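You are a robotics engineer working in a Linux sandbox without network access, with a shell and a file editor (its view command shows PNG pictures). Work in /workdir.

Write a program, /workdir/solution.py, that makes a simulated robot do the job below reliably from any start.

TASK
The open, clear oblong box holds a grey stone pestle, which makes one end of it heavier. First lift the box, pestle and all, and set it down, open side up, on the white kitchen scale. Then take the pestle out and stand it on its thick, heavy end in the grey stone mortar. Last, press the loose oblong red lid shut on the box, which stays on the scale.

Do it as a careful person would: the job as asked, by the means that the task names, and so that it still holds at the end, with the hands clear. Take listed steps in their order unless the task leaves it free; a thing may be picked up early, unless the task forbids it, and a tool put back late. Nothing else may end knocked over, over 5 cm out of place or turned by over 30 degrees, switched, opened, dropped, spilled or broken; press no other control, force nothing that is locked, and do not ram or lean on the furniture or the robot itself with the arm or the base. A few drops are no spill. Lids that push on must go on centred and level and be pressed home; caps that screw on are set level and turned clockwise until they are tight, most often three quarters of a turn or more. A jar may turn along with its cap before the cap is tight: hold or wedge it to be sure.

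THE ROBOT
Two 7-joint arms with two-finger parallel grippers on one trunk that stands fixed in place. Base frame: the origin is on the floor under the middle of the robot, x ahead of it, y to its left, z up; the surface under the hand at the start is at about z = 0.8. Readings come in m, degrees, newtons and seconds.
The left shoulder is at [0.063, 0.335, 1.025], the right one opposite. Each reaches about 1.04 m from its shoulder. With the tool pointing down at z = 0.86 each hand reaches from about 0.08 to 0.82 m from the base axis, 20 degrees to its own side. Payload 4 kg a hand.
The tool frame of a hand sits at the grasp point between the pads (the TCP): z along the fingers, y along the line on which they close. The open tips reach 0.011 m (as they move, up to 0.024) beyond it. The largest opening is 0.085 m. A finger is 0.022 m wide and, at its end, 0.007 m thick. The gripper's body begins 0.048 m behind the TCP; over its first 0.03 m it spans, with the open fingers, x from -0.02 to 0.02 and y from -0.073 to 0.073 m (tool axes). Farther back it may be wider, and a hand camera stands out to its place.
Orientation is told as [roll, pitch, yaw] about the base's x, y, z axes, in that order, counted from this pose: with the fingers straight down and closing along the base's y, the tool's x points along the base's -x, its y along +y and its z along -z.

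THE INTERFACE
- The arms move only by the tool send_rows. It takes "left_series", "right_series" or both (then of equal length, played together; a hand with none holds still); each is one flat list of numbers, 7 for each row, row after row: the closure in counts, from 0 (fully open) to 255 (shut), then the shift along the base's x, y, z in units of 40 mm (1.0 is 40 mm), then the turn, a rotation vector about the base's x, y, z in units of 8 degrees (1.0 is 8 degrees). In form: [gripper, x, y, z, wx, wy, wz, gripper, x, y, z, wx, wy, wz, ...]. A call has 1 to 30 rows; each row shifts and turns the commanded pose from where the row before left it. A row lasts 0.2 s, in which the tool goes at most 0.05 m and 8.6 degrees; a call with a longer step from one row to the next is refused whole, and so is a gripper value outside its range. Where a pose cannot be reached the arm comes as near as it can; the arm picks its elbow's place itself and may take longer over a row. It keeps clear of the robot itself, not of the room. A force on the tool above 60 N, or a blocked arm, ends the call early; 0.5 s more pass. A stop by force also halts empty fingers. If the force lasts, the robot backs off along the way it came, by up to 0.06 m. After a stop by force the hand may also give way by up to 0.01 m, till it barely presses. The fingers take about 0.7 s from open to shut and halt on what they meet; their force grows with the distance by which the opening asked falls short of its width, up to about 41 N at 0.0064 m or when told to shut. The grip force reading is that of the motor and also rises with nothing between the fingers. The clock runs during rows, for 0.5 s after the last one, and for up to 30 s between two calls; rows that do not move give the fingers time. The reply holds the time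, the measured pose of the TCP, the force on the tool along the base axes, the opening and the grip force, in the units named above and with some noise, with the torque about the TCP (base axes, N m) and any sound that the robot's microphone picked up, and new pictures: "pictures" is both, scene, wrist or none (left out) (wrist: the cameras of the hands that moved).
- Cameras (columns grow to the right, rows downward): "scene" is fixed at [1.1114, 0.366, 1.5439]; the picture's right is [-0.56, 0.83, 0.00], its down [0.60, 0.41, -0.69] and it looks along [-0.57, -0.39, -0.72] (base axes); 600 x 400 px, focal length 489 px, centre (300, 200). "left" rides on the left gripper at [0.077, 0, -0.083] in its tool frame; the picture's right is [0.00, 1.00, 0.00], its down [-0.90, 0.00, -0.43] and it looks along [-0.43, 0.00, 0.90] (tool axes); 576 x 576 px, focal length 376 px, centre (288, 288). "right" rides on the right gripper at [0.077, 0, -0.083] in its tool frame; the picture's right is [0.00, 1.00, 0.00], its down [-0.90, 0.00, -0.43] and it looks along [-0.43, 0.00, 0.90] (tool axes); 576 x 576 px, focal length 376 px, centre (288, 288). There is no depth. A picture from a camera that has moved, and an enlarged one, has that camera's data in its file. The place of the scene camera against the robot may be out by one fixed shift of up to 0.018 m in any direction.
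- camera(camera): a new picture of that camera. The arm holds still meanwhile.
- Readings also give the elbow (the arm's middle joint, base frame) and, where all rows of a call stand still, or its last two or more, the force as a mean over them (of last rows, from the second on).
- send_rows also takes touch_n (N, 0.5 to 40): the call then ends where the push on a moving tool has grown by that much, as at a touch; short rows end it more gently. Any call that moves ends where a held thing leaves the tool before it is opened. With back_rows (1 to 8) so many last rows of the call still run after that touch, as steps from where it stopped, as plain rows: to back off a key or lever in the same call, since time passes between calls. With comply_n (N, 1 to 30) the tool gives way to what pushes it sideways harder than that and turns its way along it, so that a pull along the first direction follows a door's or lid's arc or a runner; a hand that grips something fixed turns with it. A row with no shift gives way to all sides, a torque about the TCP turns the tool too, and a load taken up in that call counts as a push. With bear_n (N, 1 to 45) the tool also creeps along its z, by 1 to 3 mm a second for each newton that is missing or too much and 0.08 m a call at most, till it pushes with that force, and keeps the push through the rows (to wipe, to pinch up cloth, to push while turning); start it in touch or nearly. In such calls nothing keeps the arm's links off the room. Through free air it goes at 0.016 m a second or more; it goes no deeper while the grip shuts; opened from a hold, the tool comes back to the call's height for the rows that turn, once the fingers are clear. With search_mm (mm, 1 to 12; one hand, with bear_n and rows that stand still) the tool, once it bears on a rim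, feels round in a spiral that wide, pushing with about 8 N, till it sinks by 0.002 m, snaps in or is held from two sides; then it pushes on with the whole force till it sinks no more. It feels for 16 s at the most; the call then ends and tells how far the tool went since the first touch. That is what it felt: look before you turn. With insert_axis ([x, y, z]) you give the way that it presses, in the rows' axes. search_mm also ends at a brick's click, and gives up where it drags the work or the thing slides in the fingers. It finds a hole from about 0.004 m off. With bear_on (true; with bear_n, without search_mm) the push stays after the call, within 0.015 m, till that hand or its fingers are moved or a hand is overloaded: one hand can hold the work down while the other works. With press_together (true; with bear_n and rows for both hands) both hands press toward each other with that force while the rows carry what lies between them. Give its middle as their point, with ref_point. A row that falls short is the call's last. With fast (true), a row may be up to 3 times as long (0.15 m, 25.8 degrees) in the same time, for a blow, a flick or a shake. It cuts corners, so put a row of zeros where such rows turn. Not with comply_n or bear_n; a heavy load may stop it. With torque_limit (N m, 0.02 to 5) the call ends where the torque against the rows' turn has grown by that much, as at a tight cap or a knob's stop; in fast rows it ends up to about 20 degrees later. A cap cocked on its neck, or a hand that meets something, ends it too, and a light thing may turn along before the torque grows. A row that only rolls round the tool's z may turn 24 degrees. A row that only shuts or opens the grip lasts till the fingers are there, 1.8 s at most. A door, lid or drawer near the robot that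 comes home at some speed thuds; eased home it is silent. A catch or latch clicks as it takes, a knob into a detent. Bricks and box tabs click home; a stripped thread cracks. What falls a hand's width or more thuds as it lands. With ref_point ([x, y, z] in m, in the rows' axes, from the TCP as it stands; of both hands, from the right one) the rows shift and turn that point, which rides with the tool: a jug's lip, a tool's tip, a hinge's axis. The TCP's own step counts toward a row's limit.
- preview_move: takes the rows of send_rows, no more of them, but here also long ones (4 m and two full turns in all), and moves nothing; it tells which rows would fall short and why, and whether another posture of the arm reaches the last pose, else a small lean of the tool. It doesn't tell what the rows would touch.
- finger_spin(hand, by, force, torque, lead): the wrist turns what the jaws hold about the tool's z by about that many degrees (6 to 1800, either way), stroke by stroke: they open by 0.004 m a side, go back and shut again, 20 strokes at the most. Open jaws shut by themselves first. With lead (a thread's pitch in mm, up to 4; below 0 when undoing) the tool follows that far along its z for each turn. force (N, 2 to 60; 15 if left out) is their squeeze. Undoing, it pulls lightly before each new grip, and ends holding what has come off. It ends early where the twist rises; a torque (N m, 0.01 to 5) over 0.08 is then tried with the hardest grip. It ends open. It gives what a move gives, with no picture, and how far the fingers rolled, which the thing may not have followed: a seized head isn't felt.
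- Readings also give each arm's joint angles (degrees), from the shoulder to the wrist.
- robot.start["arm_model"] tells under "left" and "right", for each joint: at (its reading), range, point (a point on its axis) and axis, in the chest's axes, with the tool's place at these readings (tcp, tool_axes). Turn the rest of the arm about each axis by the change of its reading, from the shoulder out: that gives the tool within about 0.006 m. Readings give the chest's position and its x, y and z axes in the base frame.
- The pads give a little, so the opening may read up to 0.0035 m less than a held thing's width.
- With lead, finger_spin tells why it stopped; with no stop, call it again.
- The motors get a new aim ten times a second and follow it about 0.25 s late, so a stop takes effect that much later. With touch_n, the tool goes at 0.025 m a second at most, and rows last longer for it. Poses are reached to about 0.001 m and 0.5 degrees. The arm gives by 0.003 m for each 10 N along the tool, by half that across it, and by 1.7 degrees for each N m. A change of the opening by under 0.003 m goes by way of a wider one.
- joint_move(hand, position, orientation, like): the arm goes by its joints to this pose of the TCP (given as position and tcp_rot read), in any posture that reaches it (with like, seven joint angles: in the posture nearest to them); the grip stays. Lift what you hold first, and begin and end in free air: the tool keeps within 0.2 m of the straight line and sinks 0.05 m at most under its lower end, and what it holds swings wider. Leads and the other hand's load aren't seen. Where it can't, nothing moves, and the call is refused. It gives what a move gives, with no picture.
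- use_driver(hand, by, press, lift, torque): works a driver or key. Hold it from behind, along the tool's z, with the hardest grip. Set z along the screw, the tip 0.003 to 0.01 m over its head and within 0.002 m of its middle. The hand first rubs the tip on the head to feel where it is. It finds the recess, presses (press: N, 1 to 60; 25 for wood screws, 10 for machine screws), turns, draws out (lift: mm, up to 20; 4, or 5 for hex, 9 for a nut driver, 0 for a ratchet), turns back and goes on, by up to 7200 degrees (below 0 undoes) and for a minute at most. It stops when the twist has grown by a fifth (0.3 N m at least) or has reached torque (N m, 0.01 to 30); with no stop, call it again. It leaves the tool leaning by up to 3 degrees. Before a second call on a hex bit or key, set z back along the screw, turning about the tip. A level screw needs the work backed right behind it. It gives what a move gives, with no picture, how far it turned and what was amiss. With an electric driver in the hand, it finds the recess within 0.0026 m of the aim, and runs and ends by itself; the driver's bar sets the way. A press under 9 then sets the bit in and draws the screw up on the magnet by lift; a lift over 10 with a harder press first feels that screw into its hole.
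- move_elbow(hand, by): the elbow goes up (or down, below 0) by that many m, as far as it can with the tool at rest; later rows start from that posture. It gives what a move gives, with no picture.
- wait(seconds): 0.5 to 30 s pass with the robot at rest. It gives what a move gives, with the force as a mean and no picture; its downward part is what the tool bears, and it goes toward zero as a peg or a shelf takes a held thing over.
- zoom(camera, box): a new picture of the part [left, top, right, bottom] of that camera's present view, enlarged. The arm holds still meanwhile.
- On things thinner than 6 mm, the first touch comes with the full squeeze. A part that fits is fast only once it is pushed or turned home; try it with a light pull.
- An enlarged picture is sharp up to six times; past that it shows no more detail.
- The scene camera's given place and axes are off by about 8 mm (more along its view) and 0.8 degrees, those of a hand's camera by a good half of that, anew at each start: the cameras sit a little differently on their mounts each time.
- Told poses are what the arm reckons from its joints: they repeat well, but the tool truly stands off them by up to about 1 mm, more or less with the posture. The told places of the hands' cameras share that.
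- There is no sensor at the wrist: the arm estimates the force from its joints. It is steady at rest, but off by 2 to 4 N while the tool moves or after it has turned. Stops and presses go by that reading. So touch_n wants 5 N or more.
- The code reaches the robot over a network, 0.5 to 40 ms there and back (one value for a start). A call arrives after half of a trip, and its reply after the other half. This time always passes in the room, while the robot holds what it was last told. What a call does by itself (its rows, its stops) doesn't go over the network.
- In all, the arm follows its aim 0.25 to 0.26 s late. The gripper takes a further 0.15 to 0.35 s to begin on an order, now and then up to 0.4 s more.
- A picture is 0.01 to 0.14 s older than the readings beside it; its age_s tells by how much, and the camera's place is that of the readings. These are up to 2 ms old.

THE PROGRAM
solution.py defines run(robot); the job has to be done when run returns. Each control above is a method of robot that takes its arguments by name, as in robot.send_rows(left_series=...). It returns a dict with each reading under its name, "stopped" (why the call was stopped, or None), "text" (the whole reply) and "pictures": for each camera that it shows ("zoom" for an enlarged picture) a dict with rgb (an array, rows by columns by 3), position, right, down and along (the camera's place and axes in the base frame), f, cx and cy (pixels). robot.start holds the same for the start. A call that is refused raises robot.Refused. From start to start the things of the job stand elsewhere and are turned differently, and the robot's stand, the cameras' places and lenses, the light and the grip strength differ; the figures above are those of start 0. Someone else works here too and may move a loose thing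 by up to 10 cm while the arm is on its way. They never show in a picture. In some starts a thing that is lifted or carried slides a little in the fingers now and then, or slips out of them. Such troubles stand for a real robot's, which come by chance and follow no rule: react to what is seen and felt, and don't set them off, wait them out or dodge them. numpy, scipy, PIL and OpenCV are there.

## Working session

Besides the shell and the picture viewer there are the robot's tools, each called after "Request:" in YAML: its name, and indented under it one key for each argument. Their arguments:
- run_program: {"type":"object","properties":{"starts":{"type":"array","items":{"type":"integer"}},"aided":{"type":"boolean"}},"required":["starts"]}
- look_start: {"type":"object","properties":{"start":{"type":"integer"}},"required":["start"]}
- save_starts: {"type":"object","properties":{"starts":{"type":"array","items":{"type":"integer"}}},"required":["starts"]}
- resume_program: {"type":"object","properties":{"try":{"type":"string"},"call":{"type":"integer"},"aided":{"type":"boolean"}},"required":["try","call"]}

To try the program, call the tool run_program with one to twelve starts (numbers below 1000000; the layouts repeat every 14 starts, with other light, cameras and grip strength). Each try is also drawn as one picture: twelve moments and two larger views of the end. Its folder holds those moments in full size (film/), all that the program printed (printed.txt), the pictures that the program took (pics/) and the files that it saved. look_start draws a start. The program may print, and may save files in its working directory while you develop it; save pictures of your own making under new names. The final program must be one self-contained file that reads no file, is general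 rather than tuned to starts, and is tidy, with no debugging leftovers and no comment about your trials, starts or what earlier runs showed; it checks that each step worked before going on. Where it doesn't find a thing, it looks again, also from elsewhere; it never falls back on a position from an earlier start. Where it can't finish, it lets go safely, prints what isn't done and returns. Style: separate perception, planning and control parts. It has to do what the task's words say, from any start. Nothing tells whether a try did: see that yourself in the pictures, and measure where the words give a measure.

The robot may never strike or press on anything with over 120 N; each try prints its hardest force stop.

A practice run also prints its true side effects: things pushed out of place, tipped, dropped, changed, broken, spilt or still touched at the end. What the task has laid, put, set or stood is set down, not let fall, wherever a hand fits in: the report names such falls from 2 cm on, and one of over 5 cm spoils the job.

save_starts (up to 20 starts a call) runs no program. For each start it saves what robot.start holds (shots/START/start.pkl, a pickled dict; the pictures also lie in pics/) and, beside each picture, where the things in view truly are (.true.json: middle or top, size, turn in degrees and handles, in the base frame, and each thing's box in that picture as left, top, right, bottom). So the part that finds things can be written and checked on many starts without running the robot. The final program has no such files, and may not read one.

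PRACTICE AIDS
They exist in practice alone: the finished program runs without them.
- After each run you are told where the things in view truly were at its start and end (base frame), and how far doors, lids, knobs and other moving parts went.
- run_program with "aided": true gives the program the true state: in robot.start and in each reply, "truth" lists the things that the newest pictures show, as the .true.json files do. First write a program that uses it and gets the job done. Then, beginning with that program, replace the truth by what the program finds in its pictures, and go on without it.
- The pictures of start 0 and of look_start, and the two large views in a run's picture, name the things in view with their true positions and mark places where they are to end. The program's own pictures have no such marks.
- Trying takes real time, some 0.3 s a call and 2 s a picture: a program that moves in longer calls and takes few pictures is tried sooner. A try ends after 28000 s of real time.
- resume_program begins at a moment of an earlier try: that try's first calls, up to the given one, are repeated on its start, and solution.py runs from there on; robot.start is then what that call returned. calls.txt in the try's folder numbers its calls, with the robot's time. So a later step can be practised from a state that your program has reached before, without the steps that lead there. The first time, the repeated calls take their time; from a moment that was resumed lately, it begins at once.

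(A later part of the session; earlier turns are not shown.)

```bash
cd /workdir; ls; cat build.sh; wc -l src/*
```

```text
__pycache__
body.py
build.sh
kin.py
lib0.py
mont.py
pics
rep.sh
runs
shots
solution.py
src
src_ctx6
st11.py
start0
tmp
#!/bin/sh
cd /workdir; cat src/a_common.py src/b[0-9]*.py src/c_planning.py src/c2_paths.py src/d_control.py src/e[0-9]*.py "$@" > solution.py; python3 -m py_compile solution.py; wc -l solution.py
  108 src/a_common.py
  152 src/b1_views.py
  178 src/b2_stereo.py
  119 src/b3_outlines.py
  116 src/b4_rim.py
  248 src/c2_paths.py
  139 src/c_planning.py
  155 src/d_control.py
  163 src/dev_collect.py
   68 src/dev_log.py
    2 src/dev_model.py
   12 src/dev_t.py
  156 src/e1_workplace.py
  284 src/e2_job.py
 1900 total
```

```bash
cd /workdir; cat src/a_common.py src/d_control.py
```

```text
"""Set the box on the scale, stand the pestle in the mortar, press the lid shut.

The parts: geometry; perception (from pictures to poses); planning (from poses to paths); control
(from paths to calls); looking (takes the pictures and keeps what they showed); the job's steps.

Lengths are in metres and angles in degrees. A pose is a 4 x 4 matrix in the base frame.
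"""
from collections import namedtuple
from itertools import product

import cv2
import numpy as np
from scipy import ndimage
from scipy.optimize import least_squares
from scipy.spatial import KDTree
from scipy.spatial.transform import Rotation


class Trouble(Exception):
    """A step did not go as planned; the message says what was seen or felt."""


# ======================================================================================
# Geometry
# ======================================================================================

UP = np.array([0.0, 0.0, 1.0])
TOOL_DOWN = np.diag([-1.0, 1.0, -1.0, 1.0])


def shift(x=0.0, y=0.0, z=0.0):
    pose = np.eye(4)
    pose[:3, 3] = x, y, z
    return pose


def spin(axis, degrees):
    pose = np.eye(4)
    pose[:3, :3] = Rotation.from_euler(axis, degrees, degrees=True).as_matrix()
    return pose


def twist(values):
    """The pose made of a shift and a rotation vector in radians."""
    pose = shift(*values[:3])
    pose[:3, :3] = Rotation.from_rotvec(values[3:]).as_matrix()
    return pose


def aim(heading, lean):
    """The tool pointing down but for a lean toward the heading, its camera behind."""
    return spin("z", heading) @ spin("y", -lean) @ TOOL_DOWN


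def raised(pose, height):
    return shift(z=height) @ pose


def apply(pose, points):
    return np.asarray(points) @ pose[:3, :3].T + pose[:3, 3]


def unit(vector):
    return np.asarray(vector) / np.linalg.norm(vector, axis=-1, keepdims=True)


def bearing(vector):
    return np.degrees(np.arctan2(vector[1], vector[0]))


def tilt(pose):
    return np.degrees(np.arccos(np.clip(pose[2, 2], -1, 1)))


def difference(start, end):
    """The shift and the rotation vector (degrees) from one pose to another, in base axes."""
    turn = Rotation.from_matrix(end[..., :3, :3] @ np.swapaxes(start[..., :3, :3], -1, -2))
    return end[..., :3, 3] - start[..., :3, 3], turn.as_rotvec(degrees=True)


def apart(start, end):
    """The distance and the angle between two poses."""
    return tuple(np.linalg.norm(part, axis=-1) for part in difference(start, end))


def between(start, end, share):
    """The pose that lies this share of the straight way from start to end."""
    offset, turn = difference(start, end)
    pose = start.copy()
    pose[..., :3, 3] += share * offset
    rotation = Rotation.from_rotvec(share * turn, degrees=True).as_matrix()
    pose[..., :3, :3] = rotation @ start[..., :3, :3]
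    return pose


def level_gap(first, second):
    """How far apart two poses are, seen from above."""
    return np.linalg.norm(first[:2, 3] - second[:2, 3])


def levelled(pose, height):
    """The pose laid flat at that height."""
    return shift(*pose[:2, 3], height) @ spin("z", bearing(pose[:3, 0]))


def like(pose, other):
    """Of the two poses of an oblong thing that look the same, the one nearer to the other."""
    return pose @ spin("z", 180 * (pose[:3, 0] @ other[:3, 0] < 0))


# ======================================================================================
# Control
# ======================================================================================

FULL_OPENING = 0.0853


class Link:
    """The robot and its latest readings."""

    def __init__(self, robot):
        self.robot = robot
        self.readings = dict(robot.start)

    def call(self, name, **arguments):
        try:
            reply = getattr(self.robot, name)(**arguments)
        except self.robot.Refused as refusal:
            raise Trouble(f"{name} was refused: {refusal}") from refusal
        self.readings.update(reply)
        return reply


class Hand:
    """One arm with its gripper and its camera."""

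    def __init__(self, link, side):
        self.link, self.side = link, side
        self.arm = Arm(link.robot.start, side)
        self.closure = 0
        self.mount = None
        self.parked = False
        self.aimed = self.pose

    def reading(self, name):
        return np.array(self.link.readings[f"{self.side}_{name}"])

    @property
    def pose(self):
        return shift(*self.reading("position")) @ spin("xyz", self.reading("tcp_rot")) @ TOOL_DOWN

    @property
    def posture(self):
        return self.reading("joint angles")

    @property
    def width(self):
        return float(self.reading("grip_width"))

    @property
    def handicap(self):
        """What it costs to turn to this hand."""
        return 0.3 * self.parked + 0.3 * (self.mount is None)

    def send(self, rows, **options):
        series = [float(value) for row in rows for value in row]
        return self.link.call("send_rows", **{f"{self.side}_series": series}, **options)

    def grip(self, opening):
        self.closure = round(255 * (1 - min(opening, FULL_OPENING) / FULL_OPENING))
        self.send([[self.closure, 0, 0, 0, 0, 0, 0]])

    def rows(self, poses, speed):
        """Rows through the poses in straight lines, easing into and out of each."""
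        rows, start = [], self.aimed
        for end in poses:
            offset, turn = difference(start, end)
            distance, angle = apart(start, end)
            length = max(distance / (0.2 * speed), angle / 8, 1e-6)
            if length > 2:
                count = int(np.ceil(length)) + 1
                shares = np.r_[0.5, np.ones(count - 2), 0.5]
            else:
                shares = np.ones(int(np.ceil(length)))
            for share in shares / shares.sum():
                rows.append([self.closure, *(share * offset / 0.04), *(share * turn / 8)])
            start = end
        return rows

    def follow(self, poses, speed, **options):
        """Goes through the poses in straight lines; returns why it was stopped, if it was."""
        rows = self.rows(poses, speed)
        for first in range(0, len(rows), 30):
            stopped = self.send(rows[first:first + 30], **options)["stopped"]
            if stopped:
                self.aimed = self.pose
                return stopped
        self.aimed = poses[-1]
        return None

    def move(self, *poses, speed=0.2, slack=0.01):
        """Goes through the poses in free air, and checks that it got there."""
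        stopped = self.follow(poses, speed)
        if stopped:
            raise Trouble(f"the {self.side} hand was {stopped}")
        distance, angle = apart(self.pose, poses[-1])
        if distance > slack or angle > 4:
            self.aimed = self.pose
            raise Trouble(f"the {self.side} hand fell {distance:.3f} m, {angle:.0f} degrees short")

    def feel(self, pose, force, speed=0.022):
        """Creeps toward the pose, or through poses; tells whether a touch kept it from the end."""
        if self.follow(np.reshape(pose, (-1, 4, 4)), speed, touch_n=force):
            return True
        held_back = apart(self.pose, self.aimed)[0] > 0.006
        if held_back:
            self.follow([between(self.aimed, self.pose, 0.6)], speed)
        return held_back

    def press(self, force):
        """Bears down with that force and lifts off; gives the force felt and how far it sank."""
        start = self.pose
        self.send([[self.closure, 0, 0, 0, 0, 0, 0]] * 12, bear_n=force)
        felt, sunk = np.linalg.norm(self.reading("wrist_force")), apart(start, self.pose)[0]
        self.follow([raised(self.aimed, 0.06)], 0.1)
        self.aimed = self.pose
        return felt, sunk

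    def rise(self, floor):
        """Goes straight up till all of the hand is above the floor."""
        goal = overhead(self.aimed, floor)
        if apart(goal, self.aimed)[0] > 0.005 and self.follow([goal], 0.15):
            self.move(goal, speed=0.1, slack=0.05)

    def go(self, posture, floor):
        """Goes to the posture by its joints, with the hand above the floor."""
        self.rise(floor)
        for hop in self.arm.transit(self.posture, posture, floor):
            self.hop(hop)

    def hop(self, posture, splits=2):
        """One move by the joints; if that is refused, two shorter ones."""
        pose = self.arm.forward(posture[None])[0][0]
        angles = Rotation.from_matrix((pose @ TOOL_DOWN)[:3, :3]).as_euler("xyz", degrees=True)
        try:
            reply = self.link.call("joint_move", hand=self.side, position=pose[:3, 3].tolist(),
                                   orientation=angles.tolist(), like=posture.tolist())
        except Trouble:
            if not splits:
                raise
            self.hop((self.posture + posture) / 2, splits - 1)
            self.hop(posture, splits - 1)
        else:
            self.aimed = self.pose if reply["stopped"] else pose
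            if reply["stopped"]:
                raise Trouble(f"the {self.side} hand was stopped: {reply['stopped']}")

    def picture(self):
        self.link.call("wait", seconds=0.5)
        return self.link.call("camera", camera=self.side)["pictures"][self.side]

    def view(self):
        return View(self.picture(), self.mount, self.width)
```

```bash
cd /workdir; cat src/e1_workplace.py src/e2_job.py
```

```text
# ======================================================================================
# Looking
# ======================================================================================

Sight = namedtuple("Sight", "views cloud target time")


class Workplace:
    """What the robot has seen of the counter, and the looks that keep that up to date."""

    def __init__(self, robot):
        self.link = Link(robot)
        self.hands = [Hand(self.link, side) for side in ("left", "right")]
        self.counter = 0.8
        self.middle = np.array([0.6, 0.0, self.counter])
        self.things = {}
        self.haunts = []
        self.clutter = np.empty((0, 3))
        self.sight = None

    @property
    def floor(self):
        """The height above which a hand moves freely."""
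        return self.counter + 0.2

    def obstacles(self, *names):
        """Points on the tall clutter that was seen, and on these things of the job."""
        points = self.clutter
        for haunt in self.haunts:
            points = points[np.linalg.norm(points[:, :2] - haunt[:2, 3], axis=1) > 0.1]
        shapes = {"box": rim_stretches()[0][:, ::4].reshape(-1, 3),
                  "mortar": oblong(0.125, 0.125, 0.0625),
                  "pestle": np.outer(np.linspace(-0.085, 0.085, 18), [1, 0, 0])}
        return np.vstack([points] + [apply(self.things[name], shapes[name]) for name in names])

    def park(self, hand):
        if not hand.parked:
            hand.go(best_route([hand], parking_paths(hand.arm)).posture, self.floor)
            hand.parked = True

    def take_up(self, route):
        """Gets the other hand out of the way and this one to the start of its route."""
        for other in self.hands:
            if other is not route.hand:
                self.park(other)
        route.hand.parked = False
        route.hand.go(route.posture, self.floor)
        return route.hand

    def glance(self):
        """Notes where the fixed camera shows the lid and the scale, roughly."""
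        for _ in range(2):
            views = [View(self.link.call("camera", camera="scene")["pictures"]["scene"])]
            found = {"lid": find_lid(views, self.counter + LID_HEIGHT),
                     "scale": find_scale(views, self.counter)}
            self.things.update({name: pose for name, pose in found.items() if pose is not None})
            if self.things:
                self.middle[:2] = next(iter(self.things.values()))[:2, 3]
                return
            for hand in self.hands:
                self.park(hand)

    def check_camera(self, hand):
        """Finds out, once, how the hand's camera sits on its mount."""
        outward = (self.middle - hand.arm.shoulder) * [1, 1, 0]
        for reach in (0.62, 0.56, 0.5):
            if hand.mount is not None:
                return
            spot = self.middle - unit(outward) * (np.linalg.norm(outward) - reach)
            try:
                paths = calibration_paths(spot)
                route = best_route([hand], paths)
                self.take_up(route).grip(FULL_OPENING)
                pictures = []
                for pose in paths[route.index]:
                    hand.move(pose)
                    pictures.append(hand.picture())
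                hand.mount, self.counter = calibrate(pictures, spot)
            except Trouble as trouble:
                print(f"Checking the {hand.side} camera: {trouble}")
        if hand.mount is None:
            raise Trouble(f"the {hand.side} camera could not be checked")

    def look(self, target, distance, slant=0):
        """Two views of the target from side by side, and the points that they show."""
        last = self.sight
        if (last and last.time == self.link.readings["time"]
                and np.linalg.norm(last.target - np.r_[target, distance]) < 0.04):
            return last
        paths, costs = stereo_paths(target, distance, slant, self.floor)
        route = best_route(self.hands, paths, costs, fresh_camera=2)
        if route.hand.mount is None:
            self.check_camera(route.hand)
            route = best_route([route.hand], paths, costs)
        hand = self.take_up(route)
        if hand.closure:
            hand.grip(FULL_OPENING)
        views = [hand.view()]
        hand.move(paths[route.index][1], slack=0.03)
        views.append(hand.view())
        cloud = stereo(*views, self.counter, target)
        self.clutter = thinned(np.vstack([self.clutter, tall_points(cloud, self.counter)]), 0.005)
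        self.sight = Sight(views, cloud, np.r_[target, distance], self.link.readings["time"])
        return self.sight

    def recognise(self, name, sight, hint, reach):
        """The thing's pose, if this sight shows it; the hint tells where it is expected."""
        if name == "scale":
            return find_scale(sight.views, self.counter)
        if name == "lid":
            return find_lid(sight.views, max(hint[2, 3], self.counter + LID_HEIGHT))
        if name == "mortar":
            return find_mortar(sight.cloud, self.counter)
        if name == "box":
            scale = find_scale(sight.views, self.counter)
            if scale is not None:
                self.things["scale"] = like(scale, self.things["scale"])
            return find_box(sight.views, hint, reach, self.things["scale"])
        return find_pestle(sight.cloud, sight.views[0].pose[:3, 3], hint, reach,
                           find_mortar(sight.cloud, self.counter))

    def search(self, name):
        """Looks from high up where the thing was last seen, then all round that place."""
        centre = self.things[name][:3, 3] if name in self.things else self.middle
        turns = bearing(centre) + np.array([0, -60, 60, -120, 120, 180])
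        ring = [centre + apply(spin("z", turn), [0.2, 0, 0]) for turn in turns]
        for spot in [centre] + ring:
            try:
                pose = self.recognise(name, self.look(spot, 0.52), shift(*spot), 0.28)
            except Trouble as trouble:
                print(f"Looking for the {name}: {trouble}")
                continue
            if pose is not None:
                self.things[name] = pose
                return
        raise Trouble(f"the {name} is nowhere in sight")

    def locate(self, name):
        """The thing's pose, from a close look; it is searched for if it is not where it was."""
        for slant in (0, 15, 30):
            if name not in self.things:
                self.search(name)
            hint = self.things[name]
            steep = name == "mortar" or name == "pestle" and hint[2, 0] < -0.6
            sight = self.look(hint[:3, 3], 0.31, 35 if steep else slant)
            pose = self.recognise(name, sight, hint, 0.11)
            if pose is None:
                self.search(name)
                continue
            self.things[name] = pose
            self.haunts.append(pose)
            if level_gap(pose, hint) < 0.06:
                return pose
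        raise Trouble(f"the {name} does not show clearly")


# ======================================================================================
# The job
# ======================================================================================

HOLDS = {"box": (0.004, 0.012), "pestle": (0.015, 0.04), "lid": (0.009, 0.015)}


def check_hold(hand, name):
    """The opening tells whether the fingers have the thing as they should."""
    thinnest, thickest = HOLDS[name]
    if not thinnest < hand.width < thickest:
        raise Trouble(f"the {name} is not firmly in the fingers (opening {hand.width:.4f} m)")


def put_back(hand, pick, lifted, posture=None):
    """Sets down what the hand still holds, if it can then where it was picked up, and lets go."""
    if hand.width > 0.004 and level_gap(hand.pose, pick) > 0.015:
        try:
            hand.move(raised(hand.aimed, max(0, lifted[2, 3] - hand.aimed[2, 3])), slack=0.03)
            if posture is not None:
                hand.go(posture, 0)
            hand.move(lifted, speed=0.12)
        except Trouble as trouble:
            print(f"Putting back: {trouble}")
    if hand.width > 0.004:
        hand.feel(raised(hand.aimed, pick[2, 3] - hand.aimed[2, 3]), 9)
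    hand.grip(hand.width + 0.016)


class Job:
    """The steps of the job. Each looks first, and returns True if it sees that it is done."""

    def __init__(self, robot):
        self.place = Workplace(robot)
        self.things = self.place.things
        self.lid_home = None
        self.nudges = 0
        self.pressed = False

    def get_bearings(self):
        self.place.glance()
        self.place.locate("scale")
        self.place.locate("mortar")
        return True

    def box_onto_scale(self):
        box = self.place.locate("box")
        self.things.setdefault("pestle", box)
        pestle = self.place.locate("pestle")
        if on_scale(box, self.things["scale"]):
            return True
        self.carry_box(box, pestle)
        return False

    def carry_box(self, box, pestle):
        """Pinches a long wall of the box and sets it down in the middle of the scale's pan."""
        place = self.place
        scale = place.locate("scale")
        load = np.linalg.inv(box) @ pestle if level_gap(pestle, box) < 0.05 else None
        options, paths, costs = box_options(place.hands, box, load, scale, self.things["mortar"],
                                            place.obstacles("mortar"), place.floor)
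        route = best_route(place.hands, paths, costs)
        place.check_camera(route.hand)
        hand = place.take_up(route)
        spot, grip = options[route.index]

        seen = find_box([hand.view()], box, 0.02, scale)
        if seen is None or level_gap(seen, box) > 0.01:
            raise Trouble("the box is not where it was")
        above, pick, lifted, over, down = box_path(like(seen, box), spot, grip, place.floor)[1:6]
        hand.grip(0.022)
        hand.move(above)
        if hand.feel(pick, 8) and apart(hand.pose, pick)[0] > 0.01:
            raise Trouble("the fingers met something on their way down the box's wall")
        try:
            hand.grip(0)
            check_hold(hand, "box")
            hand.move(lifted, speed=0.1)
            check_hold(hand, "box")
            if hand.width > 0.0082 or hangs_low(hand.view(), hand.pose, grip, scale):
                raise Trouble("the box hangs too low in the fingers to clear the scale")
            hand.move(over, speed=0.15)
            hand.feel(raised(down, -0.002), 14)
        except Trouble:
            put_back(hand, pick, lifted)
            raise
        hand.grip(0.022)
        self.things["box"] = spot
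        if load is not None:
            self.things["pestle"] = spot @ load

    def pestle_into_mortar(self):
        mortar, pestle = self.place.locate("mortar"), self.place.locate("pestle")
        if stands_in(pestle, mortar):
            return True
        self.carry_pestle(pestle, mortar)
        return False

    def carry_pestle(self, pestle, mortar):
        """Takes the pestle crosswise, turns its thick end down and lowers it till it stands."""
        place = self.place
        grips = pestle_grips(pestle)
        picks = [pestle_pick_path(pestle @ grip, place.floor) for grip in grips]
        stands = pestle_stand_paths(grips[0], mortar, place.floor)
        obstacles = place.obstacles("mortar")
        stand_costs = crowding(stands, obstacles)
        route = best_route(place.hands, picks, crowding(picks, obstacles), (stands, stand_costs))
        hand = place.take_up(route)

        _, facing, pick, lifted = picks[route.index]
        hand.grip(0.043)
        hand.move(facing, pick @ shift(z=-0.035))
        if hand.feel(pick, 8) and apart(hand.pose, pick)[0] > 0.008:
            hand.move(facing)
            raise Trouble("the fingers met something on their way to the pestle")
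        posture = None
        try:
            hand.grip(0)
            check_hold(hand, "pestle")
            hand.move(lifted, speed=0.15)
            check_hold(hand, "pestle")
            posture = hand.posture
            route = best_route([hand], stands, stand_costs)
            hand.go(route.posture, place.floor)
            check_hold(hand, "pestle")
            _, over, down, _, _ = stands[route.index]
            hand.move(over, speed=0.12)
            touched = hand.feel(raised(down, -0.015), 9)
            check_hold(hand, "pestle")
            if not touched or hand.pose[2, 3] > down[2, 3] + 0.04:
                raise Trouble("the pestle did not come down on the mortar's floor")
        except Trouble:
            put_back(hand, pick, lifted, posture)
            raise
        hand.grip(hand.width + 0.008)
        hand.grip(0.055)
        self.things["pestle"] = down @ np.linalg.inv(grips[0])
        hand.move(hand.aimed @ shift(z=-0.09), speed=0.07, slack=0.03)

    def lid_onto_box(self):
        """A lid that sits cocked on the box is nudged; if that fails, it is taken off again."""
        place = self.place
        lid, box = place.locate("lid"), self.things["box"]
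        if seated(lid, box):
            return True
        if level_gap(lid, box) < 0.04 and lid[2, 3] > box[2, 3] - 0.01:
            if not is_level(lid) and self.nudges < 2:
                self.nudges += 1
                self.nudge(lid)
            else:
                self.carry_lid(lid, self.lid_home, onto_box=False)
            return False
        if self.lid_home is None:
            self.lid_home = levelled(lid, place.counter + LID_HEIGHT)
        self.nudges = 0
        box = place.locate("box")
        if on_scale(box, self.things["scale"]):
            self.carry_lid(lid, raised(box, LID_ON_RIM), onto_box=True)
        else:
            self.carry_box(box, self.things["pestle"])
        return False

    def carry_lid(self, lid, seat, onto_box):
        """Pinches the lid's raised rim and takes it to the seat, on the box or on the counter."""
        place = self.place
        if stands_level(lid, place.counter + LID_HEIGHT):
            lid = levelled(lid, place.counter + LID_HEIGHT)
        way_to = hooking_on if onto_box else laying_down
        options, paths, costs = lid_options(lid, seat, way_to, place.obstacles("mortar", "pestle"),
                                            place.obstacles("box"), place.floor)
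        route = best_route(place.hands, paths, costs)
        place.check_camera(route.hand)
        hand = place.take_up(route)
        lid, seat, grip = options[route.index]
        see_seat, see_lid = paths[route.index][1:3]

        if onto_box:
            seat = self.sight_seat(hand, see_seat, seat)
        hand.grip(0.024)
        hand.move(see_lid)
        lid = follow_lid(hand.view(), lid)
        if lid is None:
            raise Trouble("the lid is not where it was")
        pick, lifted, over, *way = lid_path(lid, way_to(seat), grip, place.floor)[3:-1]
        hand.move(raised(pick, 0.014))
        hand.feel(raised(pick, -0.002), 6)
        try:
            hand.grip(0)
            check_hold(hand, "lid")
            hand.move(lifted, over)
            check_hold(hand, "lid")
            onto_box and PEEK(self, hand, seat, grip, over)
        except Trouble:
            put_back(hand, pick, lifted)
            raise
        self.things["lid"] = seat
        hand.feel(way, 10, speed=0.015)
        hand.grip(0.02)

    def sight_seat(self, hand, station, seat):
        """The lid's seat on the box, as the hand that is to carry the lid sees it."""
        views = []
        for step in (-0.015, 0.015):
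            hand.move(station @ shift(y=step))
            views.append(hand.view())
        box = find_box(views, raised(seat, -LID_ON_RIM), 0.02, self.things["scale"])
        if box is None or level_gap(box, seat) > 0.01:
            raise Trouble("the box is not where it was")
        self.things["box"] = box
        return raised(like(box, seat), LID_ON_RIM)

    def nudge(self, lid):
        """Pushes a cocked lid across, so that its high side drops over the rim."""
        paths = nudge_paths(lid, self.place.floor)
        route = best_route(self.place.hands, paths, np.resize([0, 0.5, 0.5], len(paths)))
        hand = self.place.take_up(route)
        _, start, end = paths[route.index]
        hand.grip(0)
        hand.move(raised(start, 0.035))
        hand.feel(start, 6)
        hand.follow([end], 0.015)
        hand.move(start)

    def shut_box(self):
        """Done when the lid has been pressed and is then seen level and down on the rim."""
        if not self.lid_onto_box():
            self.pressed = False
            return False
        if not self.pressed:
            self.pressed = self.press_lid(self.things["lid"])
            return False
        if level_gap(self.things["lid"], pan(self.things["scale"])) > 0.04:
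            raise Trouble("the box has slid toward the scale's edge")
        return True

    def press_lid(self, lid):
        """Presses on the middle of the lid; tells whether it bore the force.

        The push grows slowly and steadily, so that the lid has time to sink home.
        """
        place = self.place
        paths = press_paths(lid, place.floor)
        route = best_route(place.hands, paths, crowding(paths, place.obstacles("mortar", "pestle")))
        hand = place.take_up(route)
        touch = paths[route.index][1]
        hand.grip(0)
        hand.move(raised(touch, 0.013))
        hand.feel(raised(touch, -0.016), 25, speed=0.008)
        if apart(hand.pose, touch)[0] > 0.007:
            raise Trouble("the fingers did not meet the lid at its height")
        force, sunk = hand.press(40)
        return force > 33 and sunk < 0.012

    def achieve(self, step, attempts):
        """Repeats a step till it sees that it is done."""
        for _ in range(attempts):
            try:
                if step():
                    return True
            except (Trouble, ValueError, cv2.error) as trouble:
                print(f"{step.__name__}: {trouble}")
        return False

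    def withdraw(self):
        for hand in self.place.hands:
            try:
                hand.rise(self.place.floor)
            except Trouble as trouble:
                print(f"Withdrawing: {trouble}")


def run(robot):
    job = Job(robot)
    steps = [(job.get_bearings, 2, "finding the scale and the mortar"),
             (job.box_onto_scale, 7, "setting the box on the scale"),
             (job.pestle_into_mortar, 7, "standing the pestle in the mortar"),
             (job.shut_box, 16, "pressing the lid shut on the box"),
             (job.pestle_into_mortar, 4, "seeing that the pestle still stands")]
    while steps and job.achieve(*steps[0][:2]):
        steps.pop(0)
    job.withdraw()
    print("Not done: " + "; ".join(step[2] for step in steps) if steps else "The job is done.")
```

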